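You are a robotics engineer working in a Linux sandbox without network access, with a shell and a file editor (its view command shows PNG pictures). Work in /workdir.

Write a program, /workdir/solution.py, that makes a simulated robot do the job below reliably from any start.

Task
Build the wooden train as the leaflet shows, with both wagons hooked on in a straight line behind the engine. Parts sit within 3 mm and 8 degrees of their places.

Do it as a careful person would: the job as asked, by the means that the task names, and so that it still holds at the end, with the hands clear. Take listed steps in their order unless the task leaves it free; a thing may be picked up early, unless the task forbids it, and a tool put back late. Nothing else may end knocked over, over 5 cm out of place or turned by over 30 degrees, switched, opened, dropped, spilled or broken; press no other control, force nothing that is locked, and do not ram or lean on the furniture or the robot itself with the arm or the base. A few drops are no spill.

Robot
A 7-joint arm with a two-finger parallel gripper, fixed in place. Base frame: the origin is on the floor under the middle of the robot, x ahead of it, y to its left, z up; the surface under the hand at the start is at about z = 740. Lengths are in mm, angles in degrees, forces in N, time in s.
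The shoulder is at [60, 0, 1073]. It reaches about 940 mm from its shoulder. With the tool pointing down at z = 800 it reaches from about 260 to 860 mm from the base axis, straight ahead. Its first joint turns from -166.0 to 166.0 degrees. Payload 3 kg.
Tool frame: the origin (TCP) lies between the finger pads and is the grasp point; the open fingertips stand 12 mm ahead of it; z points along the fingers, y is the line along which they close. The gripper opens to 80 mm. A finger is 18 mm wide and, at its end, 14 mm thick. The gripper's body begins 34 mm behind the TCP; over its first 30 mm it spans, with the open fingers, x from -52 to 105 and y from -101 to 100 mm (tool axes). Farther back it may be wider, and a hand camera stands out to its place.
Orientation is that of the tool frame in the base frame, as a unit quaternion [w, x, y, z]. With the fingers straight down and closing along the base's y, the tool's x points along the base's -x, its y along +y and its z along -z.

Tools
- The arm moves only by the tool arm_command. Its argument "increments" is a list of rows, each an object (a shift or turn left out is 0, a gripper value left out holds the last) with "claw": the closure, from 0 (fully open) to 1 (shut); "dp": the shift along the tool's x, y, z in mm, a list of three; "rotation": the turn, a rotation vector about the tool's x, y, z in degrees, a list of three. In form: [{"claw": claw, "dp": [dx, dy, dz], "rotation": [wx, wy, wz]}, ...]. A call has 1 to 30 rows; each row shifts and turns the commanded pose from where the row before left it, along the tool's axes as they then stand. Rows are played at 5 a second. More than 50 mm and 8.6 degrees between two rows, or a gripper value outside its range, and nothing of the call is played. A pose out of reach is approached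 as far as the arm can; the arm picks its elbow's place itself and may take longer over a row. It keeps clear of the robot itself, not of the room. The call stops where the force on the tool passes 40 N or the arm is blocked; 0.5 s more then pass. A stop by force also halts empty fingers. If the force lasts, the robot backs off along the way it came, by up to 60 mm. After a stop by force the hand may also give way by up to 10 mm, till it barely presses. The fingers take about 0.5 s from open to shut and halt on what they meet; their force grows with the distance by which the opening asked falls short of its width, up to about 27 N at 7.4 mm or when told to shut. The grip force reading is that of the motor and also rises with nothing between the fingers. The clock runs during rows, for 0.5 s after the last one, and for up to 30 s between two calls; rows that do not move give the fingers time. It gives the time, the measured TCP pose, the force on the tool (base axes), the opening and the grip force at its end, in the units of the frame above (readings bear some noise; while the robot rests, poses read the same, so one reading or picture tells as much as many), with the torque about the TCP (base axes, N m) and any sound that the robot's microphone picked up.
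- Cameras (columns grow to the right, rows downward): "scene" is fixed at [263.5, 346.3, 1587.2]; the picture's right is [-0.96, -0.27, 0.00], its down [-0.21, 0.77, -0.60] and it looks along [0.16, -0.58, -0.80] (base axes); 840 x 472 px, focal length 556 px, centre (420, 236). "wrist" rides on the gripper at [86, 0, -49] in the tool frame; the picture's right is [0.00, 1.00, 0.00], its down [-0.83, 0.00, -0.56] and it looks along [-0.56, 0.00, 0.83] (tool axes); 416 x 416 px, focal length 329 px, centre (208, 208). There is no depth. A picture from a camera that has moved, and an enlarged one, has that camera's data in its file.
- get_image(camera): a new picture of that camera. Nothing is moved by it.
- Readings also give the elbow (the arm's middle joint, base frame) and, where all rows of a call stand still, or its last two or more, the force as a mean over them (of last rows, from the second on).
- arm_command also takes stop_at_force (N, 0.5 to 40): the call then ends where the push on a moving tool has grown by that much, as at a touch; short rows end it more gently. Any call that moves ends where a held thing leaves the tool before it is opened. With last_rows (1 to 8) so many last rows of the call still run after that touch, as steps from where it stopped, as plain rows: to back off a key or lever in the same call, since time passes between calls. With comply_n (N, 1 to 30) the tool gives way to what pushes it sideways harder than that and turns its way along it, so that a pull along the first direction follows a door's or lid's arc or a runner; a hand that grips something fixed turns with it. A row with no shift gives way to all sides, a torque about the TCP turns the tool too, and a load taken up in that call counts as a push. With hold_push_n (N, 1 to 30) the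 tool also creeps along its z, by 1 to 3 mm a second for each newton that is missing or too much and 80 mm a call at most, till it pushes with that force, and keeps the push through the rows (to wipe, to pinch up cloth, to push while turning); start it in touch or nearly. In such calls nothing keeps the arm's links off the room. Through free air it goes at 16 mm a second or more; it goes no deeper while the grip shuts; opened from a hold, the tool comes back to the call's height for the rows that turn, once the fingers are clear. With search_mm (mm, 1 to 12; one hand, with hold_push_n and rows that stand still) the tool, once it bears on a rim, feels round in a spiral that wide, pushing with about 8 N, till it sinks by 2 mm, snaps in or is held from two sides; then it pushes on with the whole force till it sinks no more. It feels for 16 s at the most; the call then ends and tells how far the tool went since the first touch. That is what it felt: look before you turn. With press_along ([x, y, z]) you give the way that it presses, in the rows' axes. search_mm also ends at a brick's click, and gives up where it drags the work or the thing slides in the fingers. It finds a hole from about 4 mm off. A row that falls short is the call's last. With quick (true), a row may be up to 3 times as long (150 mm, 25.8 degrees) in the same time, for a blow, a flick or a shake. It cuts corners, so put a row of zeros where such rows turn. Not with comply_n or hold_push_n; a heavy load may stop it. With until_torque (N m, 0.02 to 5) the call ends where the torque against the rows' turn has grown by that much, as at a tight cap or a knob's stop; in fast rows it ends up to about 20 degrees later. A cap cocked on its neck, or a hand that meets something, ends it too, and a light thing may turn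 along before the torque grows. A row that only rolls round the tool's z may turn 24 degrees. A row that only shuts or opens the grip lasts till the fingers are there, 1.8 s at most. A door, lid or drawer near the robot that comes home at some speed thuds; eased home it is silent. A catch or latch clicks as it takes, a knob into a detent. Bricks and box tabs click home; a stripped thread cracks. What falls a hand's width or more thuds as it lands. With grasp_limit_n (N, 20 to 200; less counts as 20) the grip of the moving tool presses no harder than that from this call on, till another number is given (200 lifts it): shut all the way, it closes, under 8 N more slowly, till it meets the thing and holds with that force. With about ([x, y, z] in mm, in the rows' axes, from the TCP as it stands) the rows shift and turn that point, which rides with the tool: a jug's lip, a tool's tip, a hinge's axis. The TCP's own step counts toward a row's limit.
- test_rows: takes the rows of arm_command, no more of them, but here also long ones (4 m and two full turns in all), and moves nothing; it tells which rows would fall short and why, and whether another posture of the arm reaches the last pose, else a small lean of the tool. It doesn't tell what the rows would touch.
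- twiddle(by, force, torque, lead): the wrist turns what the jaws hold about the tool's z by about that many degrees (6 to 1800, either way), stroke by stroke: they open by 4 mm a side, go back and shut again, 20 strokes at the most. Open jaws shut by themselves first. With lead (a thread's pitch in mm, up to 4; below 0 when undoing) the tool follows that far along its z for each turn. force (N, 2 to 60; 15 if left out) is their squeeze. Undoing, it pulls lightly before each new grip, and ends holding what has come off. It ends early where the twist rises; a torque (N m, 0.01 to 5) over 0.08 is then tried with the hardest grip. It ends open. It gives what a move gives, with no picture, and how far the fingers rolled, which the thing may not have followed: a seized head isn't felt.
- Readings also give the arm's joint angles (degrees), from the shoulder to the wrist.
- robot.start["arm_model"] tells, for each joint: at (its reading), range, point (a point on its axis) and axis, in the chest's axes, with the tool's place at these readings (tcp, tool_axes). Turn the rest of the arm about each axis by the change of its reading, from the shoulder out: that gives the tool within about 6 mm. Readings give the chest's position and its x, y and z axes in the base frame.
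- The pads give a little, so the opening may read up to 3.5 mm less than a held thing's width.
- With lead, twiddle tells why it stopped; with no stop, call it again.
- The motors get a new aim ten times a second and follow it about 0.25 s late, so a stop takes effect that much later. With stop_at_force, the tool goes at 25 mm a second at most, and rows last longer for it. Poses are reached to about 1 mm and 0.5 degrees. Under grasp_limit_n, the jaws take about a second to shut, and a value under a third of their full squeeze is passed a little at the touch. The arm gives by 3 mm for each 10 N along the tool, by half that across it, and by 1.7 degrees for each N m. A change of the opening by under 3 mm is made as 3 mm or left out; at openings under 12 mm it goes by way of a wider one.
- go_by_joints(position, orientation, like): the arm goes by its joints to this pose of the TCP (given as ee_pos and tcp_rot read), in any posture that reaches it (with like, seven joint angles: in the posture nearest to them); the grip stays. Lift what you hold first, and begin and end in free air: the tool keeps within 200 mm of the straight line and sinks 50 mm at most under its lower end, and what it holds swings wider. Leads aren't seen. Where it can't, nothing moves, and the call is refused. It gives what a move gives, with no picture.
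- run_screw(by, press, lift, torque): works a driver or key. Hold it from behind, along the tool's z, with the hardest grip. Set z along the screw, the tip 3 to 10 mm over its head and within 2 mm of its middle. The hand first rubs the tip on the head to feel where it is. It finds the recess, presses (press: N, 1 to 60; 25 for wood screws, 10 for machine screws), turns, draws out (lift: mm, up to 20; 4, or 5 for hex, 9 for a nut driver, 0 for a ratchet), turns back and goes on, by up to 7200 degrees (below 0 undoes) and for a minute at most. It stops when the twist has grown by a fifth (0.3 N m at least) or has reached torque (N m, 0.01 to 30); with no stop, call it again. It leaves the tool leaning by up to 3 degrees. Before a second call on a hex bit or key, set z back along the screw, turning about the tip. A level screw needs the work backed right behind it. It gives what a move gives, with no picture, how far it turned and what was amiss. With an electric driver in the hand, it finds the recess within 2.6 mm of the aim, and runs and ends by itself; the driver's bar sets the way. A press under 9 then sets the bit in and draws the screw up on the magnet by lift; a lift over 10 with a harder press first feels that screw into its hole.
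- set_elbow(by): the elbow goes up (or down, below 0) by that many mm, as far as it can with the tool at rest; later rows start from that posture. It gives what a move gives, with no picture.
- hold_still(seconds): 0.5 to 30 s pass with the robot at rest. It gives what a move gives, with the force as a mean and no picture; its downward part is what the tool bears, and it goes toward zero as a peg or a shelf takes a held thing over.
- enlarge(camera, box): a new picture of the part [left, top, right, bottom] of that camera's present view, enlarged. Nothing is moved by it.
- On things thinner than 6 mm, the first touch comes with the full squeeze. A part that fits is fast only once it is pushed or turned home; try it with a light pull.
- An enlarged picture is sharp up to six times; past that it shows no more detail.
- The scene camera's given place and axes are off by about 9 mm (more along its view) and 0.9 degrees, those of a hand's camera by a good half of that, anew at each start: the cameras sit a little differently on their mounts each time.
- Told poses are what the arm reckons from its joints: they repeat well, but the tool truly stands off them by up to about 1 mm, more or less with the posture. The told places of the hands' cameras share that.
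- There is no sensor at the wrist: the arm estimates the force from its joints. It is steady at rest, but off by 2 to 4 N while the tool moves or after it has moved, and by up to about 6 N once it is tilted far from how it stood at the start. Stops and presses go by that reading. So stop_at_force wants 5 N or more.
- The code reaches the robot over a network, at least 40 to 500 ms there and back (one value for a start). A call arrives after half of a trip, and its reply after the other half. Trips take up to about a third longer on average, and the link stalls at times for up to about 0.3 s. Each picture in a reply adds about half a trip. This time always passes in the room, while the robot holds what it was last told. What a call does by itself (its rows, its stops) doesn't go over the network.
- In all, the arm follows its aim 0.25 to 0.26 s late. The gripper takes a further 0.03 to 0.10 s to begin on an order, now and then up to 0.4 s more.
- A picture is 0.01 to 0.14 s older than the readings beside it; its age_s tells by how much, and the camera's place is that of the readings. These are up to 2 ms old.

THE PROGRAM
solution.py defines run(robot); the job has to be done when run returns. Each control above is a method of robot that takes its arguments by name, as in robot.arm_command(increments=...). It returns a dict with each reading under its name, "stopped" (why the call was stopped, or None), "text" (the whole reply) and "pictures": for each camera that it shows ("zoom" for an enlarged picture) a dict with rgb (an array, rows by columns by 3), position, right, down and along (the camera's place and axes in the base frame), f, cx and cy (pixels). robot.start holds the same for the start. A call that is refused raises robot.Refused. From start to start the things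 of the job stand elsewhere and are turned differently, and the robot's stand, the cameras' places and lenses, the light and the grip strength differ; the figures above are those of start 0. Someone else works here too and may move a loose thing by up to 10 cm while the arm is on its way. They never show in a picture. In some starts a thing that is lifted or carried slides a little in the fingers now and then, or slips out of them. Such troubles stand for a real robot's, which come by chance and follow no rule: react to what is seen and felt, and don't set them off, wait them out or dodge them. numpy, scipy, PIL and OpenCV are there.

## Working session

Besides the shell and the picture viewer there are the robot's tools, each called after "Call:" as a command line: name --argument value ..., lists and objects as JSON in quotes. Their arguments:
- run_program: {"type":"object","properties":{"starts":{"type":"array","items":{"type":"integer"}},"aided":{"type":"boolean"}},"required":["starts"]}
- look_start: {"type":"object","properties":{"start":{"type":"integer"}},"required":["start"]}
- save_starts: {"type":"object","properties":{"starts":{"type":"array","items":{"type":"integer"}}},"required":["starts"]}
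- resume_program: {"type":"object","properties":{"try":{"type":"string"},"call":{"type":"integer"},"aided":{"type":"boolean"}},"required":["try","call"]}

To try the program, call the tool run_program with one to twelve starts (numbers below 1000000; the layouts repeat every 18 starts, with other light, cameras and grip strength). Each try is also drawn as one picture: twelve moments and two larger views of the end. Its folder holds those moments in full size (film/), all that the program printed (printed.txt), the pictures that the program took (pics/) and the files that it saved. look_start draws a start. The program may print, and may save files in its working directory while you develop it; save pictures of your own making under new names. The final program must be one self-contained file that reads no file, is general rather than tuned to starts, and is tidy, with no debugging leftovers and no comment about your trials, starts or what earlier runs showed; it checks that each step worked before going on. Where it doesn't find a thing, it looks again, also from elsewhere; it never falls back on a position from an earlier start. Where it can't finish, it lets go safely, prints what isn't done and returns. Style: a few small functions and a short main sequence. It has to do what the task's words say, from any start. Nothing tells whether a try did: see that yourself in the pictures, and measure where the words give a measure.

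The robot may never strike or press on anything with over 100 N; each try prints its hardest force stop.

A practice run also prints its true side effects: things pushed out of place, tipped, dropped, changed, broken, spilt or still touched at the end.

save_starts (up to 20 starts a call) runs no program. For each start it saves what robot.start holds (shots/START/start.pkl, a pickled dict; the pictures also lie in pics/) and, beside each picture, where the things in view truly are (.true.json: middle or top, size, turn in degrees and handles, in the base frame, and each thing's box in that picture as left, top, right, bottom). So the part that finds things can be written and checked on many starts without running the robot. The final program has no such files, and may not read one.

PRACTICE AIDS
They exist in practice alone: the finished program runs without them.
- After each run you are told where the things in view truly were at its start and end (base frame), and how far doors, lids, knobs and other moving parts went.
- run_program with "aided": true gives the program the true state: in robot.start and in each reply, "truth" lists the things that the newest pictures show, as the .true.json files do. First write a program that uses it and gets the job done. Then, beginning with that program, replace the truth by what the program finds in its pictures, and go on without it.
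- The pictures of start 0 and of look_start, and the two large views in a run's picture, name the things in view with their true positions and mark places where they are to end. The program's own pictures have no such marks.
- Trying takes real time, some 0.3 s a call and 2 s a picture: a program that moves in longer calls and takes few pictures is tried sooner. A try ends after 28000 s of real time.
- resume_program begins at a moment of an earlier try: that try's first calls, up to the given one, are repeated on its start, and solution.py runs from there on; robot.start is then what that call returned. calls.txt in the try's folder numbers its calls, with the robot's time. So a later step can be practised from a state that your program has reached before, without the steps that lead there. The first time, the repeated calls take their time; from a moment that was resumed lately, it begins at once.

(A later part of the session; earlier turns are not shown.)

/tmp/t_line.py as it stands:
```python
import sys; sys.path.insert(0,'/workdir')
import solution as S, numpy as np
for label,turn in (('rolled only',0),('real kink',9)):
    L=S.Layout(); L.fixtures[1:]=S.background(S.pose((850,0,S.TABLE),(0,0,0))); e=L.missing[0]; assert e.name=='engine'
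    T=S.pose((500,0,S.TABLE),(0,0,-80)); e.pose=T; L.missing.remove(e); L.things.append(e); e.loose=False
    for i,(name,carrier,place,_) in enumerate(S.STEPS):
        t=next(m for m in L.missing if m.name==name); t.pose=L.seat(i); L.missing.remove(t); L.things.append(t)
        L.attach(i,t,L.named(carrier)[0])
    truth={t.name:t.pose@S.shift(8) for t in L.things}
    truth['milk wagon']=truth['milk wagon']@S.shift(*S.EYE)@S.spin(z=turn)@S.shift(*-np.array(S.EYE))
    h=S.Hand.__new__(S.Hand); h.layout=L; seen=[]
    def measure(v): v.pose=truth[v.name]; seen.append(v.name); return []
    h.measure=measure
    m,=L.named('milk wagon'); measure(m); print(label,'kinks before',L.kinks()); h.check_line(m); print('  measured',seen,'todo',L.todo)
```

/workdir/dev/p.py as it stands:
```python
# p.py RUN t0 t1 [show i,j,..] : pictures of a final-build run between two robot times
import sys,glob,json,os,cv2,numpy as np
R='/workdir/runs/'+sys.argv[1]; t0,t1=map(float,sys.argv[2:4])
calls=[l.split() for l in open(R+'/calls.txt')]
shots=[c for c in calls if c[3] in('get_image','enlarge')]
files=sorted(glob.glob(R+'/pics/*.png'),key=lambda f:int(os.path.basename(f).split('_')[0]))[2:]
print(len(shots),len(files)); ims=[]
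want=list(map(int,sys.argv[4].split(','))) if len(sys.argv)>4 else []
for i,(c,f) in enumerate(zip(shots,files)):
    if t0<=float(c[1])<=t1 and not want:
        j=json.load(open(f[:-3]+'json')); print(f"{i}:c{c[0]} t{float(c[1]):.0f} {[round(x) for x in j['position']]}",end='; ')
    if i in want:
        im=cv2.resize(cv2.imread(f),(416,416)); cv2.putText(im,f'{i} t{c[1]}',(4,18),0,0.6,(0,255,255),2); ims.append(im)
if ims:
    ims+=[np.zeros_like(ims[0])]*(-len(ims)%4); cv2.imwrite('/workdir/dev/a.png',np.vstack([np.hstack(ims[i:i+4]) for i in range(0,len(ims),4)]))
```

Call:
run_program --starts '[140,141,142,143,144,145,146]'

```text
start 140: the program ran to its end; ended at 1105 s after 563 calls; force stops 0; side effects: none; picture: runs/100_start140/film.png
truly, at the start (base frame, mm): toy engine middle [455.0, 467.0, 787.0], turned -41.0 degrees; red boiler block middle [158.0, 596.0, 760.0], turned -140.0 degrees; black chimney middle [257.0, 713.0, 762.0], turned -18.0 degrees; yellow steam dome middle [384.0, 541.0, 757.0], turned -140.0 degrees; yellow cab block middle [314.0, 554.0, 762.0], turned 26.0 degrees; black cab roof middle [341.0, 461.0, 748.0], turned 32.0 degrees; goods wagon middle [722.0, 156.0, 788.0], turned -40.0 degrees; orange long block middle [492.0, 548.0, 751.0], turned -54.0 degrees; white round block middle [209.0, 521.0, 751.0], turned -169.0 degrees; teal long block middle [391.0, 352.0, 751.0], turned 162.0 degrees; yellow round block middle [596.0, 524.0, 751.0], turned -149.0 degrees; green plank middle [286.0, 329.0, 746.0], turned -41.0 degrees; milk wagon middle [605.0, 46.0, 767.0], turned -70.0 degrees; toy milk churn middle [521.0, 246.0, 763.0], turned -137.0 degrees; toy milk churn middle [457.0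, 245.0, 763.0], turned 129.0 degrees; toy milk churn middle [499.0, 152.0, 763.0], turned -88.0 degrees
truly, at the end (base frame, mm): toy engine middle [454.0, 468.0, 787.0], turned -41.0 degrees; red boiler block middle [428.0, 490.0, 790.0], turned 140.0 degrees; black chimney middle [415.0, 501.0, 818.0], turned -42.0 degrees; yellow steam dome middle [441.0, 479.0, 813.0], turned -118.0 degrees; yellow cab block middle [471.0, 454.0, 792.0], turned -41.0 degrees; black cab roof middle [471.0, 454.0, 821.0], turned 139.0 degrees; goods wagon middle [559.0, 379.0, 788.0], turned -41.0 degrees; orange long block middle [546.0, 390.0, 781.0], turned -41.0 degrees; teal long block middle [573.0, 367.0, 803.0], turned -41.0 degrees; milk wagon middle [675.0, 279.0, 767.0], turned -41.0 degrees; toy milk churn middle [648.0, 303.0, 793.0], turned -150.0 degrees; toy milk churn middle [675.0, 279.0, 793.0], turned -86.0 degrees; toy engine front wheel middle [414.0, 502.0, 757.0], turned to -8.0 degrees (shut 0.0, open 360.0); toy engine rear wheel middle [471.0, 454.0, 757.0], turned to -6.8 degrees (shut 0.0, open 360.0); goods wagon front wheel middle [532.0, 403.0, 757.0], turned to 0.3 degrees (shut 0.0, open 360.0); peg holder middle [329.0, 647.0, 748.0], turned -45.0 degrees
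truly, parts that move: toy engine front wheel turns from 0 (shut) to 360 (open) degrees: -8 at the start, -8 to -8 on the way, -8 at the end; toy engine rear wheel turns from 0 (shut) to 360 (open) degrees: -6.8 at the start, -6.8 to -6.8 on the way, -6.8 at the end; goods wagon front wheel turns from 0 (shut) to 360 (open) degrees: 0.3 at the start, 0.3 to 0.3 on the way, 0.3 at the end
The dome leans by 8.4 degrees.
The dome leans by 5.3 degrees.
The chimney leans by 7.8 degrees.
The dome leans by 5.7 degrees.
The chimney leans by 2.7 degrees.
The train is built.

start 141: the program ran to its end; ended at 1181 s after 595 calls; force stops 0; side effects: none; picture: runs/100_start141/film.png
truly, at the start (base frame, mm): toy engine middle [405.0, 415.0, 787.0], turned -29.0 degrees; red boiler block middle [228.0, 387.0, 760.0], turned 63.0 degrees; black chimney middle [457.0, 564.0, 762.0], turned -165.0 degrees; yellow steam dome middle [248.0, 501.0, 757.0], turned 44.0 degrees; yellow cab block middle [433.0, 218.0, 762.0], turned 97.0 degrees; black cab roof middle [347.0, 334.0, 748.0], turned -93.0 degrees; goods wagon middle [758.0, 166.0, 788.0], turned -67.0 degrees; orange long block middle [587.0, 417.0, 751.0], turned 51.0 degrees; white round block middle [490.0, 14.0, 751.0], turned -149.0 degrees; teal long block middle [540.0, 232.0, 751.0], turned 110.0 degrees; yellow round block middle [425.0, 96.0, 751.0], turned -171.0 degrees; green plank middle [298.0, 253.0, 746.0], turned -48.0 degrees; milk wagon middle [671.0, 46.0, 767.0], turned -41.0 degrees; toy milk churn middle [384.0, 159.0, 763.0], turned -139.0 degrees; toy milk churn middle [616.0, 327.0, 763.0], turned -96.0 degrees; toy milk churn middle [507.0, 157.0, 763.0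], turned -146.0 degrees
truly, at the end (base frame, mm): toy engine middle [403.0, 416.0, 787.0], turned -28.0 degrees; red boiler block middle [373.0, 431.0, 790.0], turned -28.0 degrees; black chimney middle [358.0, 439.0, 818.0], turned -163.0 degrees; yellow steam dome middle [388.0, 423.0, 813.0], turned 170.0 degrees; yellow cab block middle [423.0, 406.0, 792.0], turned 152.0 degrees; black cab roof middle [423.0, 405.0, 821.0], turned -28.0 degrees; goods wagon middle [526.0, 350.0, 788.0], turned -28.0 degrees; toy engine front wheel middle [357.0, 440.0, 757.0], turned to -7.5 degrees (shut 0.0, open 360.0); toy engine rear wheel middle [422.0, 405.0, 757.0], turned to -7.5 degrees (shut 0.0, open 360.0); peg holder middle [329.0, 576.0, 748.0], turned -45.0 degrees; goods wagon front wheel middle [493.0, 368.0, 757.0], turned to -1.7 degrees (shut 0.0, open 360.0); leaflet middle [715.0, 544.0, 873.0], turned -50.0 degrees
truly, parts that move: toy engine front wheel turns from 0 (shut) to 360 (open) degrees: -7.5 at the start, -7.5 to -7.5 on the way, -7.5 at the end; toy engine rear wheel turns from 0 (shut) to 360 (open) degrees: -7.5 at the start, -7.5 to -7.5 on the way, -7.5 at the end; goods wagon front wheel turns from 0 (shut) to 360 (open) degrees: -1.7 at the start, -1.7 to -1.7 on the way, -1.7 at the end
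Trouble: the dome is not where it was.
The dome leans by 7.9 degrees.
The dome leans by 5.6 degrees.
The chimney leans by 7.9 degrees.
The dome leans by 5.3 degrees.
The chimney leans by 2.9 degrees.
The train is built.

start 142: the program ran to its end; ended at 1032 s after 622 calls; force stops 0; side effects: none; picture: runs/100_start142/film.png
truly, at the start (base frame, mm): toy engine middle [460.0, 377.0, 787.0], turned -51.0 degrees; red boiler block middle [502.0, 555.0, 760.0], turned -113.0 degrees; black chimney middle [310.0, 233.0, 762.0], turned -79.0 degrees; yellow steam dome middle [565.0, 226.0, 757.0], turned 144.0 degrees; yellow cab block middle [571.0, 404.0, 762.0], turned 157.0 degrees; black cab roof middle [411.0, 223.0, 748.0], turned 54.0 degrees; goods wagon middle [877.0, 58.0, 788.0], turned -7.0 degrees; orange long block middle [341.0, 312.0, 751.0], turned -20.0 degrees; white round block middle [504.0, 195.0, 751.0], turned 34.0 degrees; teal long block middle [585.0, 144.0, 751.0], turned 87.0 degrees; yellow round block middle [728.0, 301.0, 751.0], turned -173.0 degrees; green plank middle [176.0, 455.0, 746.0], turned 48.0 degrees; milk wagon middle [699.0, -61.0, 767.0], turned -47.0 degrees; toy milk churn middle [685.0, 96.0, 763.0], turned 66.0 degrees; toy milk churn middle [758.0, 201.0, 763.0], turned -28.0 degrees; toy milk churn middle [645.0, -132.0, 763.0], turned -136.0 degrees
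truly, at the end (base frame, mm): toy engine middle [460.0, 378.0, 787.0], turned -52.0 degrees; red boiler block middle [439.0, 404.0, 790.0], turned -52.0 degrees; black chimney middle [429.0, 417.0, 818.0], turned -62.0 degrees; yellow steam dome middle [449.0, 390.0, 813.0], turned 173.0 degrees; yellow cab block middle [473.0, 361.0, 792.0], turned -52.0 degrees; black cab roof middle [473.0, 361.0, 821.0], turned 128.0 degrees; goods wagon middle [547.0, 268.0, 788.0], turned -51.0 degrees; toy engine front wheel middle [428.0, 419.0, 757.0], turned to -7.2 degrees (shut 0.0, open 360.0); peg holder middle [364.0, 541.0, 748.0], turned -45.0 degrees; leaflet middle [749.0, 529.0, 873.0], turned -46.0 degrees; pen middle [411.0, 857.0, 815.0], turned 74.0 degrees
truly, parts that move: toy engine front wheel turns from 0 (shut) to 360 (open) degrees: -7.2 at the start, -7.2 to -7.2 on the way, -7.2 at the end
Trouble: the arm stopped: stopped in row 5: the held thing left the tool; the commanded pose is now the measured one.
Trouble: the arm stopped: stopped in row 14: the held thing left the tool; the commanded pose is now the measured one.
The dome leans by 8.2 degrees.
The dome leans by 6.1 degrees.
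The chimney leans by 7.8 degrees.
The dome leans by 6.2 degrees.
The chimney leans by 2.1 degrees.
The train is built.

start 143: the program ran to its end; ended at 929 s after 562 calls; force stops 0; side effects: none; picture: runs/100_start143/film.png
truly, at the start (base frame, mm): toy engine middle [479.0, 431.0, 787.0], turned -50.0 degrees; red boiler block middle [579.0, 611.0, 760.0], turned 23.0 degrees; black chimney middle [521.0, 546.0, 762.0], turned -143.0 degrees; yellow steam dome middle [416.0, 376.0, 757.0], turned 142.0 degrees; yellow cab block middle [257.0, 664.0, 762.0], turned 107.0 degrees; black cab roof middle [289.0, 371.0, 748.0], turned -47.0 degrees; goods wagon middle [917.0, 145.0, 788.0], turned -53.0 degrees; orange long block middle [610.0, 367.0, 751.0], turned 87.0 degrees; white round block middle [414.0, 293.0, 751.0], turned -1.0 degrees; teal long block middle [573.0, 28.0, 751.0], turned -61.0 degrees; yellow round block middle [576.0, 448.0, 751.0], turned 59.0 degrees; green plank middle [313.0, 460.0, 746.0], turned -42.0 degrees; milk wagon middle [699.0, 67.0, 767.0], turned -25.0 degrees; toy milk churn middle [710.0, -88.0, 763.0], turned 75.0 degrees; toy milk churn middle [467.0, 255.0, 763.0], turned 57.0 degrees; toy milk churn middle [727.0, 370.0, 763.0], turned 53.0 degrees
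truly, at the end (base frame, mm): toy engine middle [482.0, 429.0, 787.0], turned -50.0 degrees; red boiler block middle [460.0, 454.0, 790.0], turned 133.0 degrees; black chimney middle [449.0, 467.0, 818.0], turned 148.0 degrees; yellow steam dome middle [472.0, 442.0, 813.0], turned -123.0 degrees; yellow cab block middle [497.0, 412.0, 792.0], turned 130.0 degrees; black cab roof middle [497.0, 412.0, 821.0], turned -50.0 degrees; goods wagon middle [573.0, 322.0, 788.0], turned -49.0 degrees; orange long block middle [562.0, 335.0, 781.0], turned -49.0 degrees; teal long block middle [586.0, 307.0, 803.0], turned -50.0 degrees; milk wagon middle [673.0, 204.0, 767.0], turned -49.0 degrees; toy engine front wheel middle [449.0, 468.0, 757.0], turned to 9.6 degrees (shut 0.0, open 360.0); toy engine rear wheel middle [497.0, 411.0, 757.0], turned to 14.1 degrees (shut 0.0, open 360.0); peg holder middle [400.0, 576.0, 748.0], turned -45.0 degrees; goods wagon front wheel middle [549.0, 349.0, 757.0], turned to 7.6 degrees (shut 0.0, open 360.0); goods wagon rear wheel middle [597.0, 293.0, 757.0], turned to 16.1 degrees (shut 0.0, open 360.0); milk wagon front wheel middle [650.0, 232.0, 757.0], turned to 7.6 degrees (shut 0.0, open 360.0)
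truly, parts that move: toy engine front wheel turns from 0 (shut) to 360 (open) degrees: 9.6 at the start, 9.6 to 9.6 on the way, 9.6 at the end; toy engine rear wheel turns from 0 (shut) to 360 (open) degrees: 14.1 at the start, 14.1 to 14.1 on the way, 14.1 at the end; goods wagon front wheel turns from 0 (shut) to 360 (open) degrees: 7.6 at the start, 7.6 to 7.6 on the way, 7.6 at the end; goods wagon rear wheel turns from 0 (shut) to 360 (open) degrees: 16.1 at the start, 16.1 to 16.1 on the way, 16.1 at the end; milk wagon front wheel turns from 0 (shut) to 360 (open) degrees: 7.6 at the start, 7.6 to 7.6 on the way, 7.6 at the end
Trouble: something is in the way.
The dome leans by 8.8 degrees.
The dome leans by 4.4 degrees.
The chimney leans by 7.6 degrees.
The dome leans by 4.2 degrees.
The chimney leans by 2.9 degrees.
The train is built.

start 144: the program ran to its end; ended at 896 s after 563 calls; force stops 0; side effects: none; picture: runs/100_start144/film.png
truly, at the start (base frame, mm): toy engine middle [573.0, -70.0, 787.0], turned -110.0 degrees; red boiler block middle [402.0, -41.0, 760.0], turned 159.0 degrees; black chimney middle [418.0, 35.0, 762.0], turned 144.0 degrees; yellow steam dome middle [385.0, 94.0, 757.0], turned -82.0 degrees; yellow cab block middle [601.0, -205.0, 762.0], turned 5.0 degrees; black cab roof middle [304.0, -184.0, 748.0], turned -26.0 degrees; goods wagon middle [649.0, -582.0, 788.0], turned -110.0 degrees; orange long block middle [679.0, -150.0, 751.0], turned 95.0 degrees; white round block middle [413.0, -224.0, 751.0], turned -83.0 degrees; teal long block middle [498.0, -209.0, 751.0], turned -178.0 degrees; yellow round block middle [424.0, -294.0, 751.0], turned -146.0 degrees; green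 plank middle [597.0, -325.0, 746.0], turned 51.0 degrees; milk wagon middle [354.0, -591.0, 767.0], turned -118.0 degrees; toy milk churn middle [449.0, -128.0, 763.0], turned -109.0 degrees; toy milk churn middle [503.0, -470.0, 763.0], turned 18.0 degrees; toy milk churn middle [305.0, -398.0, 763.0], turned 162.0 degrees
truly, at the end (base frame, mm): toy engine middle [573.0, -67.0, 787.0], turned -109.0 degrees; red boiler block middle [583.0, -35.0, 790.0], turned -109.0 degrees; black chimney middle [589.0, -19.0, 818.0], turned 142.0 degrees; yellow steam dome middle [577.0, -51.0, 813.0], turned -100.0 degrees; yellow cab block middle [565.0, -88.0, 792.0], turned 71.0 degrees; black cab roof middle [565.0, -89.0, 821.0], turned 72.0 degrees; goods wagon middle [529.0, -198.0, 788.0], turned -109.0 degrees; orange long block middle [534.0, -182.0, 781.0], turned -109.0 degrees; white round block middle [517.0, -234.0, 781.0], turned -56.0 degrees; teal long block middle [522.0, -216.0, 803.0], turned -109.0 degrees; yellow round block middle [541.0, -164.0, 803.0], turned -120.0 degrees; green plank middle [528.0, -199.0, 820.0], turned 71.0 degrees; milk wagon middle [478.0, -345.0, 767.0], turned -109.0 degrees; toy milk churn middle [467.0, -380.0, 793.0], turned -180.0 degrees; toy milk churn middle [490.0, -310.0, 793.0], turned 25.0 degrees; toy milk churn middle [478.0, -346.0, 793.0], turned -175.0 degrees
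The dome leans by 7.7 degrees.
The dome leans by 4.3 degrees.
The chimney leans by 7.7 degrees.
The dome leans by 4.8 degrees.
The chimney leans by 2.0 degrees.
The train is built.

start 145: the program ran to its end; ended at 1206 s after 616 calls; force stops 0; side effects: none; picture: runs/100_start145/film.png
truly, at the start (base frame, mm): toy engine middle [564.0, -131.0, 787.0], turned -80.0 degrees; red boiler block middle [585.0, 196.0, 760.0], turned -171.0 degrees; black chimney middle [445.0, -56.0, 762.0], turned 53.0 degrees; yellow steam dome middle [596.0, -280.0, 757.0], turned 13.0 degrees; yellow cab block middle [678.0, -183.0, 762.0], turned 176.0 degrees; black cab roof middle [396.0, 166.0, 748.0], turned 176.0 degrees; goods wagon middle [677.0, -534.0, 788.0], turned -110.0 degrees; orange long block middle [669.0, -24.0, 751.0], turned -9.0 degrees; white round block middle [415.0, -293.0, 751.0], turned -163.0 degrees; teal long block middle [391.0, 15.0, 751.0], turned -89.0 degrees; yellow round block middle [387.0, -413.0, 751.0], turned 122.0 degrees; green plank middle [348.0, -139.0, 746.0], turned -106.0 degrees; milk wagon middle [453.0, -585.0, 767.0], turned -59.0 degrees; toy milk churn middle [512.0, -421.0, 763.0], turned -13.0 degrees; toy milk churn middle [347.0, -288.0, 763.0], turned 157.0 degrees; toy milk churn middle [570.0, -458.0, 763.0], turned 34.0 degrees
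truly, at the end (base frame, mm): toy engine middle [564.0, -134.0, 787.0], turned -80.0 degrees; red boiler block middle [557.0, -101.0, 790.0], turned 100.0 degrees; black chimney middle [554.0, -84.0, 818.0], turned 47.0 degrees; yellow steam dome middle [560.0, -117.0, 813.0], turned 38.0 degrees; yellow cab block middle [568.0, -156.0, 792.0], turned 101.0 degrees; black cab roof middle [567.0, -156.0, 821.0], turned 100.0 degrees; goods wagon middle [589.0, -272.0, 788.0], turned -80.0 degrees; orange long block middle [586.0, -254.0, 781.0], turned -80.0 degrees; white round block middle [595.0, -308.0, 781.0], turned 178.0 degrees; teal long block middle [593.0, -291.0, 803.0], turned -80.0 degrees; yellow round block middle [583.0, -236.0, 803.0], turned 148.0 degrees; green plank middle [589.0, -273.0, 820.0], turned -80.0 degrees; milk wagon middle [614.0, -425.0, 767.0], turned -81.0 degrees; toy milk churn middle [608.0, -388.0, 793.0], turned -8.0 degrees; toy milk churn middle [621.0, -462.0, 793.0], turned 163.0 degrees; toy milk churn middle [614.0, -425.0, 793.0], turned 45.0 degrees
Trouble: the arm stopped: stopped in row 5: the held thing left the tool; the commanded pose is now the measured one.
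Trouble: the arm stopped: stopped in row 5: the held thing left the tool; the commanded pose is now the measured one.
Trouble: the orange block is not where it was.
Trouble: the churn has slid in the fingers.
The dome leans by 7.8 degrees.
The dome leans by 4.5 degrees.
The chimney leans by 8.3 degrees.
The dome leans by 4.5 degrees.
The chimney leans by 3.8 degrees.
The train is built.

start 146: the program ran to its end; ended at 2760 s after 1314 calls; force stops 0; side effects: none; picture: runs/100_start146/film.png
truly, at the start (base frame, mm): toy engine middle [491.0, 361.0, 787.0], turned -55.0 degrees; red boiler block middle [527.0, 486.0, 760.0], turned 176.0 degrees; black chimney middle [450.0, 596.0, 762.0], turned 71.0 degrees; yellow steam dome middle [279.0, 499.0, 757.0], turned -46.0 degrees; yellow cab block middle [215.0, 516.0, 762.0], turned 112.0 degrees; black cab roof middle [201.0, 317.0, 748.0], turned -25.0 degrees; goods wagon middle [866.0, 153.0, 788.0], turned -47.0 degrees; orange long block middle [398.0, 466.0, 751.0], turned 12.0 degrees; white round block middle [434.0, 81.0, 751.0], turned 116.0 degrees; teal long block middle [687.0, 268.0, 751.0], turned 91.0 degrees; yellow round block middle [604.0, 396.0, 751.0], turned -110.0 degrees; green plank middle [350.0, 322.0, 746.0], turned 121.0 degrees; milk wagon middle [684.0, -83.0, 767.0], turned -35.0 degrees; toy milk churn middle [448.0, 249.0, 763.0], turned 178.0 degrees; toy milk churn middle [597.0, 186.0, 763.0], turned -153.0 degrees; toy milk churn middle [624.0, 80.0, 763.0], turned 65.0 degrees
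truly, at the end (base frame, mm): toy engine middle [472.0, 388.0, 787.0], turned -55.0 degrees; red boiler block middle [453.0, 415.0, 790.0], turned -53.0 degrees; black chimney middle [443.0, 429.0, 818.0], turned 171.0 degrees; yellow steam dome middle [464.0, 402.0, 813.0], turned -92.0 degrees; yellow cab block middle [486.0, 369.0, 792.0], turned 125.0 degrees; black cab roof middle [486.0, 369.0, 821.0], turned -53.0 degrees; goods wagon middle [553.0, 275.0, 788.0], turned -55.0 degrees; orange long block middle [543.0, 289.0, 781.0], turned 125.0 degrees; white round block middle [575.0, 244.0, 781.0], turned 109.0 degrees; teal long block middle [564.0, 260.0, 803.0], turned 125.0 degrees; green plank middle [553.0, 275.0, 820.0], turned 126.0 degrees; milk wagon middle [642.0, 149.0, 767.0], turned -55.0 degrees; toy milk churn middle [663.0, 119.0, 793.0], turned -49.0 degrees; toy milk churn middle [643.0, 149.0, 793.0], turned -141.0 degrees; toy milk churn middle [621.0, 179.0, 793.0], turned 53.0 degrees; orange tail lamp middle [687.0, 86.0, 776.0], turned 124.0 degrees
Trouble: the churn is not where it was.
Trouble: the milk wagon is not where it was.
Trouble: the lamp is not in its seat.
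Trouble: the churn is not in its seat.
Trouble: the churn is not in its seat.
Trouble: the milk wagon is not hooked on in line.
Trouble: the lamp is not where it was.
Trouble: cannot find: churn.
Trouble: the churn is not in its seat.
Trouble: the lamp is not in its seat.
Trouble: the dome is not in its seat.
Trouble: the chimney is not in its seat.
Trouble: the churn is not in its seat.
Trouble: the churn is not in its seat.
Trouble: the goods wagon has moved.
Trouble: the arm stopped: stopped in row 5: the held thing left the tool; the commanded pose is now the measured one.
Trouble: the churn is not in its seat.
The dome leans by 7.8 degrees.
The dome leans by 6.0 degrees.
The chimney leans by 8.1 degrees.
The dome leans by 5.9 degrees.
The chimney leans by 2.9 degrees.
The train is built.
```

```bash
cd /workdir && cat src/*.py | cmp - solution.py && echo "solution = final build" && sed -i 's/L=S.Layout(); e=/L=S.Layout(); L.fixtures[1:]=S.background(S.pose((850,0,S.TABLE),(0,0,0))); e=/' /tmp/t_line.py && python3 /tmp/t_line.py; python3 dev/p.py 100_start146 560 1300 | tr ';' '\n' | awk '{printf "%s %s %s%s%s; ", $1,$2,$3,$4,$5}'
```

```text
solution = final build
rolled only kinks before [11]
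  measured ['milk wagon', 'goods wagon'] todo []
real kink kinks before [11]
Trouble: the milk wagon is not hooked on in line.
  measured ['milk wagon', 'goods wagon'] todo [11, 12, 13, 14, 15]
524 524 ; 109:c277 t563 [689,183,858]; 110:c279 t567 [630,167,971]; 111:c281 t570 [629,168,908]; 112:c283 t574 [629,168,869]; 113:c286 t578 [629,168,956]; 114:c290 t585 [394,251,880]; 115:c292 t587 [394,250,825]; 116:c296 t594 [394,250,847]; 117:c298 t598 [618,182,1007]; 118:c300 t602 [617,183,896]; 119:c302 t605 [619,183,878]; 120:c305 t609 [619,184,941]; 121:c308 t618 [544,58,916]; 122:c310 t620 [540,59,860]; 123:c314 t628 [540,61,861]; 124:c316 t631 [414,96,877]; 125:c318 t633 [413,96,837]; 126:c320 t636 [414,96,815]; 127:c323 t640 [414,96,894]; 128:c326 t647 [756,-130,910]; 129:c328 t650 [756,-132,854]; 130:c332 t658 [757,-133,857]; 131:c335 t664 [568,116,944]; 132:c337 t668 [709,57,834]; 133:c339 t672 [709,57,814]; 134:c342 t675 [709,57,883]; 135:c345 t683 [475,184,963]; 136:c347 t690 [666,321,963]; 137:c349 t696 [562,134,964]; 138:c352 t703 [600,18,915]; 139:c354 t706 [600,18,860]; 140:c358 t716 [422,52,1061]; 141:c360 t720 [514,-13,1069]; 142:c362 t726 [492,142,1069]; 143:c364 t733 [354,87,935]; 144:c366 t738 [472,22,935]; 145:c368 t745 [403,200,935]; 146:c372 t758 [572,148,915]; 147:c374 t760 [573,146,861]; 148:c376 t762 [574,143,861]; 149:c378 t764 [574,139,861]; 150:c383 t772 [573,136,866]; 151:c385 t776 [717,122,936]; 152:c387 t778 [716,123,870]; 153:c389 t782 [717,122,851]; 154:c392 t785 [717,123,918]; 155:c396 t792 [485,39,916]; 156:c398 t794 [483,38,861]; 157:c400 t796 [480,36,861]; 158:c402 t798 [477,34,861]; 159:c406 t805 [476,34,867]; 160:c408 t809 [689,47,936]; 161:c410 t811 [690,47,870]; 162:c412 t815 [691,46,851]; 163:c415 t818 [691,47,918]; 164:c419 t827 [374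,210,915]; 165:c421 t829 [372,210,861]; 166:c425 t836 [371,210,867]; 167:c427 t841 [615,150,937]; 168:c429 t844 [614,153,870]; 169:c431 t848 [615,153,851]; 170:c434 t852 [614,153,917]; 171:c439 t864 [480,152,902]; 172:c441 t866 [478,151,847]; 173:c445 t873 [477,149,872]; 174:c447 t878 [754,-5,936]; 175:c449 t880 [755,-7,870]; 176:c451 t884 [745,5,877]; 177:c453 t887 [746,4,860]; 178:c457 t894 [725,33,942]; 179:c459 t897 [743,7,877]; 180:c461 t900 [743,7,856]; 181:c465 t908 [723,36,942]; 182:c467 t911 [739,12,877]; 183:c469 t914 [742,7,880]; 184:c471 t918 [743,7,855]; 185:c474 t922 [743,7,928]; 186:c477 t931 [588,60,1061]; 187:c479 t935 [678,-8,1070]; 188:c481 t942 [660,147,1069]; 189:c483 t949 [517,125,1007]; 190:c485 t954 [673,36,1007]; 191:c487 t961 [586,274,1007]; 192:c490 t975 [734,228,963]; 193:c492 t982 [539,96,963]; 194:c494 t986 [523,194,963]; 195:c496 t1012 [474,185,963]; 196:c498 t1020 [665,322,963]; 197:c500 t1024 [684,224,963]; 198:c503 t1036 [677,151,924]; 199:c506 t1044 [509,177,1061]; 200:c508 t1049 [615,133,1069]; 201:c510 t1055 [559,278,1069]; 202:c513 t1062 [398,-93,1145]; 203:c515 t1065 [408,42,1145]; 204:c517 t1067 [364,172,1145]; 205:c519 t1070 [275,275,1145]; 206:c521 t1072 [154,337,1145]; 207:c523 t1076 [206,529,1129]; 208:c525 t1078 [339,472,1128]; 209:c527 t1080 [451,384,1128]; 210:c529 t1082 [538,270,1129]; 211:c531 t1084 [591,138,1129]; 212:c533 t1086 [608,-4,1129]; 213:c535 t1089 [588,-146,1129]; 214:c538 t1108 [383,303,1014]; 215:c540 t1114 [558,297,1014]; 216:c542 t1121 [374,463,1014]; 217:c544 t1128 [528,155,976]; 218:c546 t1132 [648,95,977]; 219:c548 t1140 [573,270,976]; 220:c551 t1154 [306,-249,1145]; 221:c553 t1157 [387,-124,1146]; 222:c555 t1160 [408,27,1145]; 223:c557 t1162 [364,172,1145]; 224:c559 t1165 [262,286,1145]; 225:c561 t1168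 [125,344,1145]; 226:c563 t1170 [-27,338,1145]; 227:c565 t1173 [-77,532,1129]; 228:c567 t1175 [64,548,1128]; 229:c569 t1178 [206,529,1129]; 230:c571 t1180 [337,473,1129]; 231:c573 t1183 [450,385,1128]; 232:c575 t1185 [536,271,1128]; 233:c577 t1188 [591,138,1129]; 234:c579 t1190 [608,-4,1129]; 235:c581 t1192 [588,-146,1129]; 236:c583 t1194 [532,-278,1129]; 237:c585 t1196 [444,-391,1128]; 238:c590 t1218 [-63,227,1141]; 239:c593 t1227 [-126,396,1079]; 240:c597 t1236 [-21,250,1232]; 241:c601 t1250 [529,155,977]; 242:c603 t1255 [650,94,977]; 243:c605 t1262 [574,268,977]; 244:c608 t1274 [508,159,1061]; 245:c610 t1278 [612,113,1070]; 246:c612 t1284 [560,261,1069]; 247:c614 t1289 [396,-93,1145]; 248:c616 t1292 [408,43,1145]; 249:c618 t1294 [365,173,1145]; 250:c620 t1296 [276,276,1145]; 251:c622 t1298 [154,338,1146];   ; 
```

View /workdir/runs/100_start146/film.png

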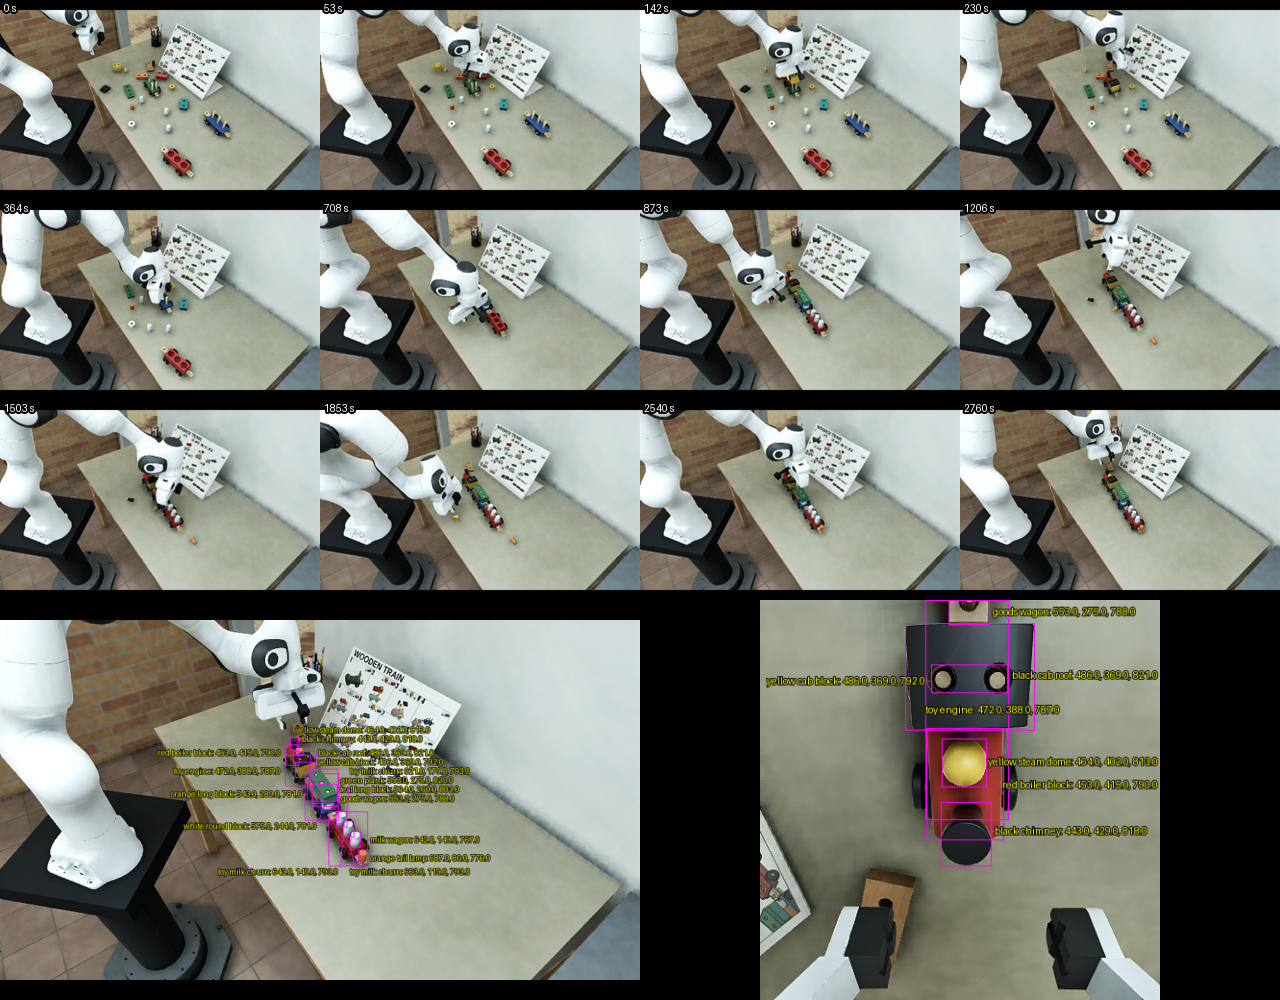

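```bash
cd /workdir && python3 dev/p.py 100_start146 0 0 173,174,175,176,177,178,179,180,181,184,185,186; awk '$2>870 && $2<935' runs/100_start146/calls.txt | awk '{printf "%s:%s %s; ", $1,$2,substr($4,1,3)}'; sed -n '/    def vantage/,/    def /p' solution.py | head -40; sed -n '/    def sight/,/    def /p' solution.py | head -20
```

```text
524 524
443:870.6 arm; 444:872.5 arm; 445:872.8 get; 446:877.1 arm; 447:877.5 get; 448:879.8 arm; 449:880.2 get; 450:883.2 arm; 451:883.5 get; 452:886.3 arm; 453:886.7 get; 454:890.7 arm; 455:892.8 arm; 456:893.8 go_; 457:894.2 get; 458:896.4 arm; 459:896.8 get; 460:900.2 arm; 461:900.5 get; 462:905.0 arm; 463:906.9 arm; 464:908.0 go_; 465:908.3 get; 466:910.9 arm; 467:911.2 get; 468:913.5 arm; 469:913.8 get; 470:917.5 arm; 471:917.9 get; 472:920.0 arm; 473:921.8 arm; 474:922.1 get; 475:924.3 arm; 476:930.4 arm; 477:930.8 get; 478:934.8 arm;     def vantage(self, thing, T):
        """A free tool pose not far over T from which a thing shows well."""
        forward, toward = (unit(v * (1, 1, 0)) for v in (-T[:3, 0], thing.pose[:3, 3] - T[:3, 3]))
        offsets = [35 * forward, 0 * forward, 70 * forward] + [d * toward for d in (60, 110, 160)]
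        offsets += [130 * toward + aside * np.cross(UP, toward) for aside in (-80, 80)]
        stands = [raised(shift(*offset) @ T, rise) for rise in (65, 110) for offset in offsets]
        merits = [min(self.sight(thing, stand), 0.6) - differ(stand, T)[0] / 1500 - 0.002 * i
                  if self.fits(stand, 15) else -9 for i, stand in enumerate(stands)]
        return stands[np.argmax(merits)]

    def look_at(self, point, count, stands):
    def sight(self, thing, T):
        """The share of a thing's edges that the camera would see with the tool at T."""
        view = View(self.sample, cover=[(hand_shape(round(self.arm.width)), T)])
        view.pose = T @ self.mount @ self.correction
        view.cover += [(self.held.shape, T @ self.hold)] if self.held else []
        return visible_edges(*thing.body, view, self.layout.bodies(thing))[1]

    def vantage(self, thing, T):
```

View /workdir/dev/a.png

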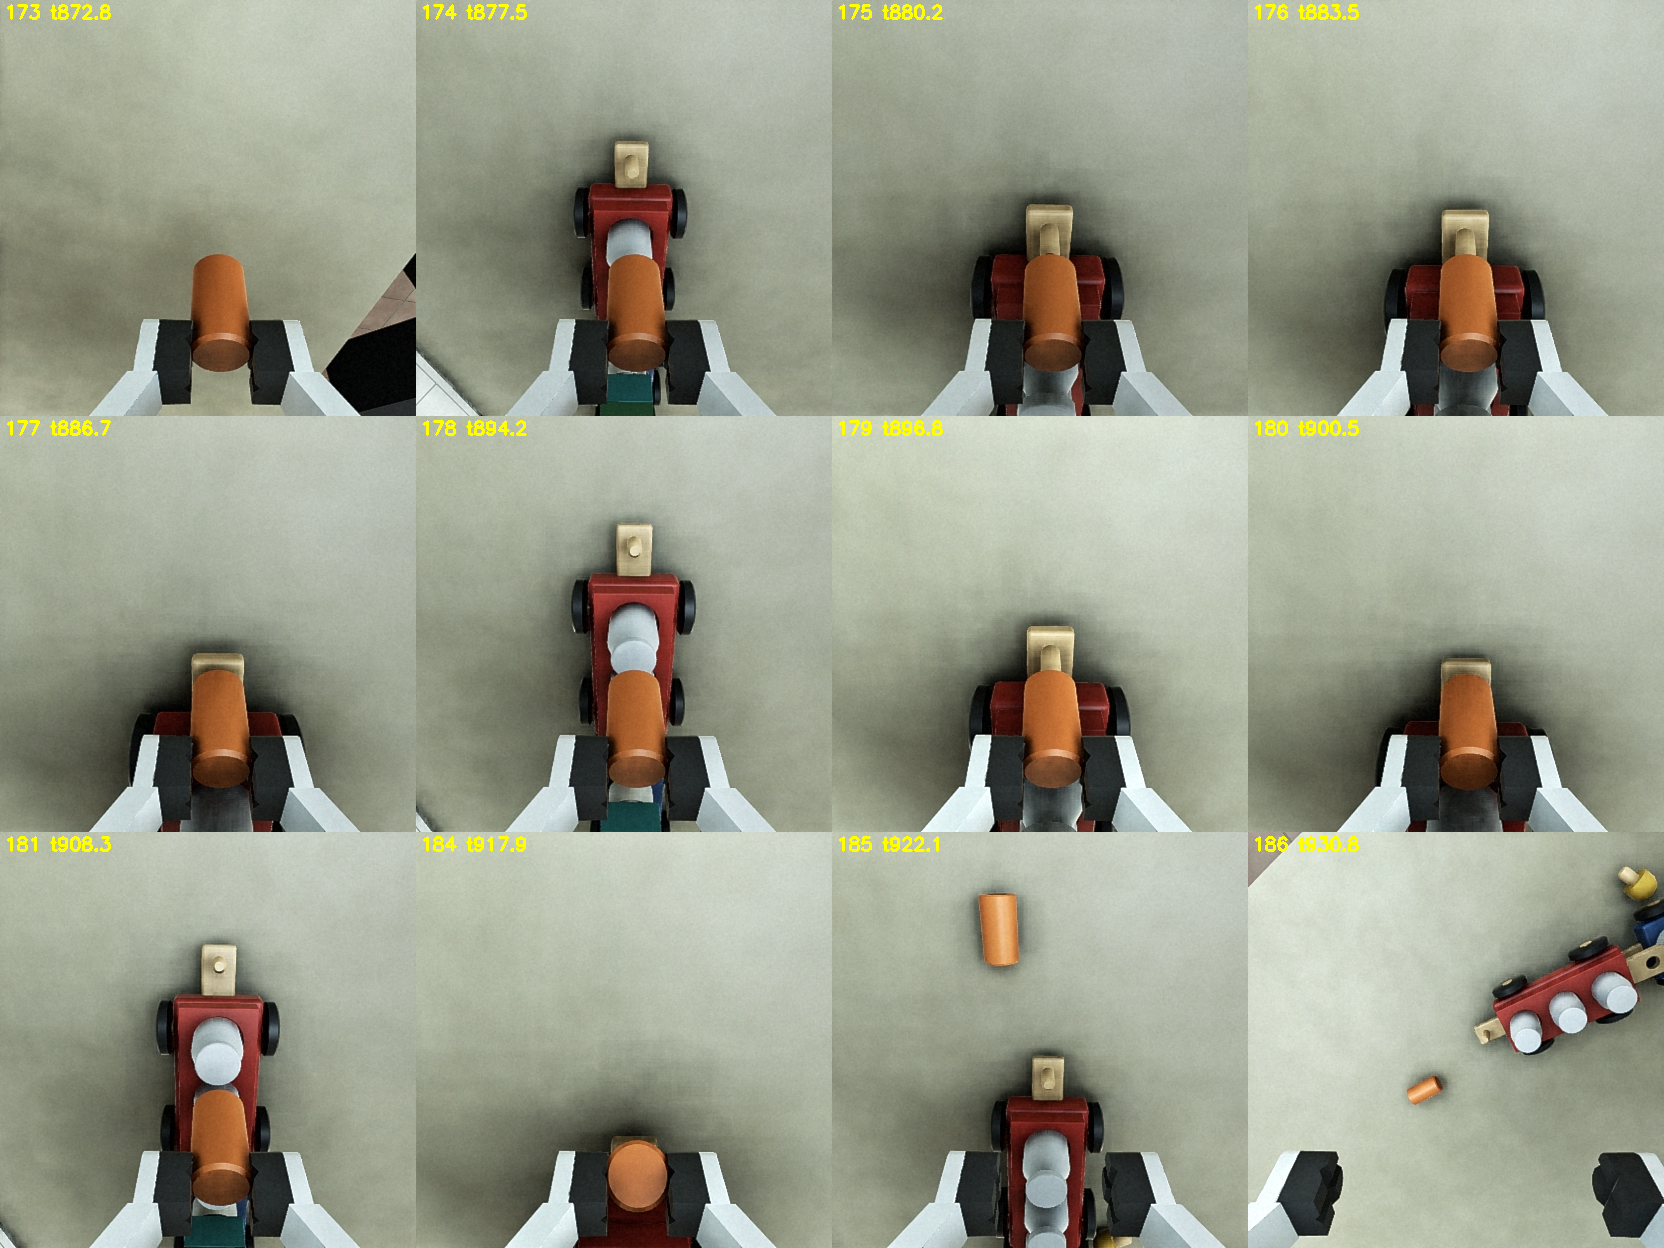

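```bash
cd /workdir && sed -n '1,125p' src/60_eyes.py; grep -n "'lamp'" src/*.py
```

```text
# ---------------------------------------------------------------- keeping track of things

SAG = 35  # how far a thing may slide down in the fingers and still be held


class Hand:
    """The arm with its camera and what it holds, moving among the things of a layout."""

    def __init__(self, robot):
        self.arm, self.layout = Arm(robot), Layout()
        self.sample = robot.start['pictures']['wrist']
        self.mount = inv(self.arm.tool) @ View(self.sample).told
        self.correction, self.tint = np.eye(4), None
        self.held, self.anchor, self.grip, self.unsure = None, None, None, False
        overview = View(robot.start['pictures']['scene'])
        self.middle = polar(overview.ground(overview.centre))[0]

    @property
    def hold(self):
        """The held thing's pose in the tool frame."""
        return inv(self.held.grasp.tool)

    def view(self, picture, width):
        view = View(picture, self.correction, tint=self.tint)
        view.tool = view.told @ inv(self.mount)
        view.cover = [(hand_shape(round(width)), view.tool)]
        if self.held:
            self.measure_hold(view)
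            view.cover.append(self.held.body)
        return view

    def look(self):
        return self.view(self.arm.picture(), self.arm.width)

    def take(self, thing, grasp):
        """Shut the fingers on a thing."""
        self.arm.jaws(0)
        width = self.arm.width
        if not 4 < width < grasp.width + 6:
            self.arm.jaws(grasp.opening)
            raise Trouble(f'the fingers missed the {thing.name}')
        self.held, self.anchor, self.grip = thing, inv(self.arm.tool) @ thing.pose, width
        self.anchor[1, 3] = inv(grasp.tool)[1, 3] + grasp.aside
        width = grasp.width if width > grasp.width - 5 else width
        thing.grasp, thing.perched = Grasp(inv(self.anchor), width, play=grasp.play), False

    @property
    def dropped(self):
        return self.held and self.arm.width < 0.6 * self.held.grasp.width

    def measure_hold(self, view):
        """Measure how the held thing sits in the fingers: as it was taken, unless it has slid.

        Once it has slid far, or does not show as it should, the hold stays unsure.
        """
        held, blockers = self.held, self.layout.bodies()
        if self.dropped:
            raise Trouble(f'the {held.name} has left the fingers')
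        held.pose, taken = view.tool @ self.hold, view.tool @ self.anchor
        self.unsure |= abs(self.arm.width - self.grip) > 2
        shown, bare = (visible_edges(*held.body, view, bodies)[1] for bodies in (blockers, []))
        if self.unsure or shown < (0.6 if held.shape.radius > 30 else 0.9) * bare:
            return
        axes = spin(z=heading(spin(z=-90) @ view.tool @ spin(z=90)))

        def attempt(x, z, tilt, twirl, spread):
            start = view.tool @ spin(y=tilt) @ self.anchor @ spin(z=twirl)
            T, support, _ = fit(held.shape, shift(*axes[:3, :3] @ (x, 0, z)) @ start, [view],
                                blockers, spread, axes, (4, 3, 2, 1.5, 1, 0.7, 0.7))
            return support - 0.002 * norm((x, z, tilt, twirl), 1), T

        support, T = attempt(0, 0, 0, 0, (0.1, 1, 0.5, 0.3, 0.3, 1))
        moved = max(differ(taken, T)) > 2
        if support < 0.7 or moved:
            twirls = (0, 8, -8, 16, -16, 24, -24) if held.grasp.width < 12 else (0,)
            starts = product((0, 6, -6), range(0, -SAG, -6), (0, 10, -10), twirls)
            slid, there = max((attempt(*start, (0.3, 1, 3, 0.5, 4, len(twirls) ** 0.7))
                               for start in starts), key=lambda entry: entry[0])
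            if slid > 0.5 and (slid > support + 0.08 or moved):
                support, T, self.anchor = slid, there, inv(view.tool) @ there
        faint = held.kind.colour == 'white' and not moved
        self.unsure = support < (0.4 if faint else 0.5) or differ(taken, T)[0] > 17
        if not self.unsure:
            held.pose, held.grasp.tool = T, inv(T) @ view.tool

    def let_go(self):
        self.arm.jaws(self.held.grasp.opening)
        self.held.grasp, self.held, self.unsure = None, None, False

    def boxes(self):
        """The hand and what it holds, with room for that to sag if its hold is unsure."""
        boxes = hand_boxes(max(self.arm.width, self.arm.opening))
        sag = self.unsure * np.array([(-10, -10, 0), (10, 10, SAG)])
        return np.vstack([boxes, bounds(self.held.shape, self.hold) + sag]) if self.held else boxes

    def fits(self, T, least):
        clear = room(cloud(self.layout.bodies()), T, self.boxes(), least).min() >= least
        return clear and np.isfinite(strain(T))

    def check(self, stopped):
        if stopped:
            raise Trouble(f'the arm stopped: {stopped}')

    def travel(self, T):
        way = route(self.arm.aim, T, cloud(self.layout.bodies()), self.boxes())
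        self.check(self.arm.follow(way, rest=1))
        if self.arm.adrift or abs(self.arm.reply['joint angles'][2]) > 25:
            self.check(self.arm.jump(T))

    def close_in(self, T):
        """Go to a pose near by: straight if that is free, else over what is in the way."""
        start = self.arm.aim
        way = line(start, T, 25)
        if differ(start, T)[0] > 30 and not all(self.fits(step, 5) for step in way[:-2]):
            way = route(start, T, cloud(self.layout.bodies()), self.boxes())
        self.check(self.arm.follow(way, rest=1))

    def rise(self, height):
        """Go straight up till the hand and what it holds are that high above the table."""
        start = self.arm.aim
        end = aloft(start, start[2, 3] + TABLE + height - lowest(start, self.boxes()))
        if end[2, 3] > start[2, 3] + 5:
            self.check(self.arm.move(end, 20))
src/20_parts.py:194:        'lamp': Kind('orange', turned('orange', [(9.5, 0), (9.5, 32.4), (7.9, 34)]), 0,
src/25_steps.py:20:    ('lamp', 'milk wagon', (77, 0, 18.5), 18),
```

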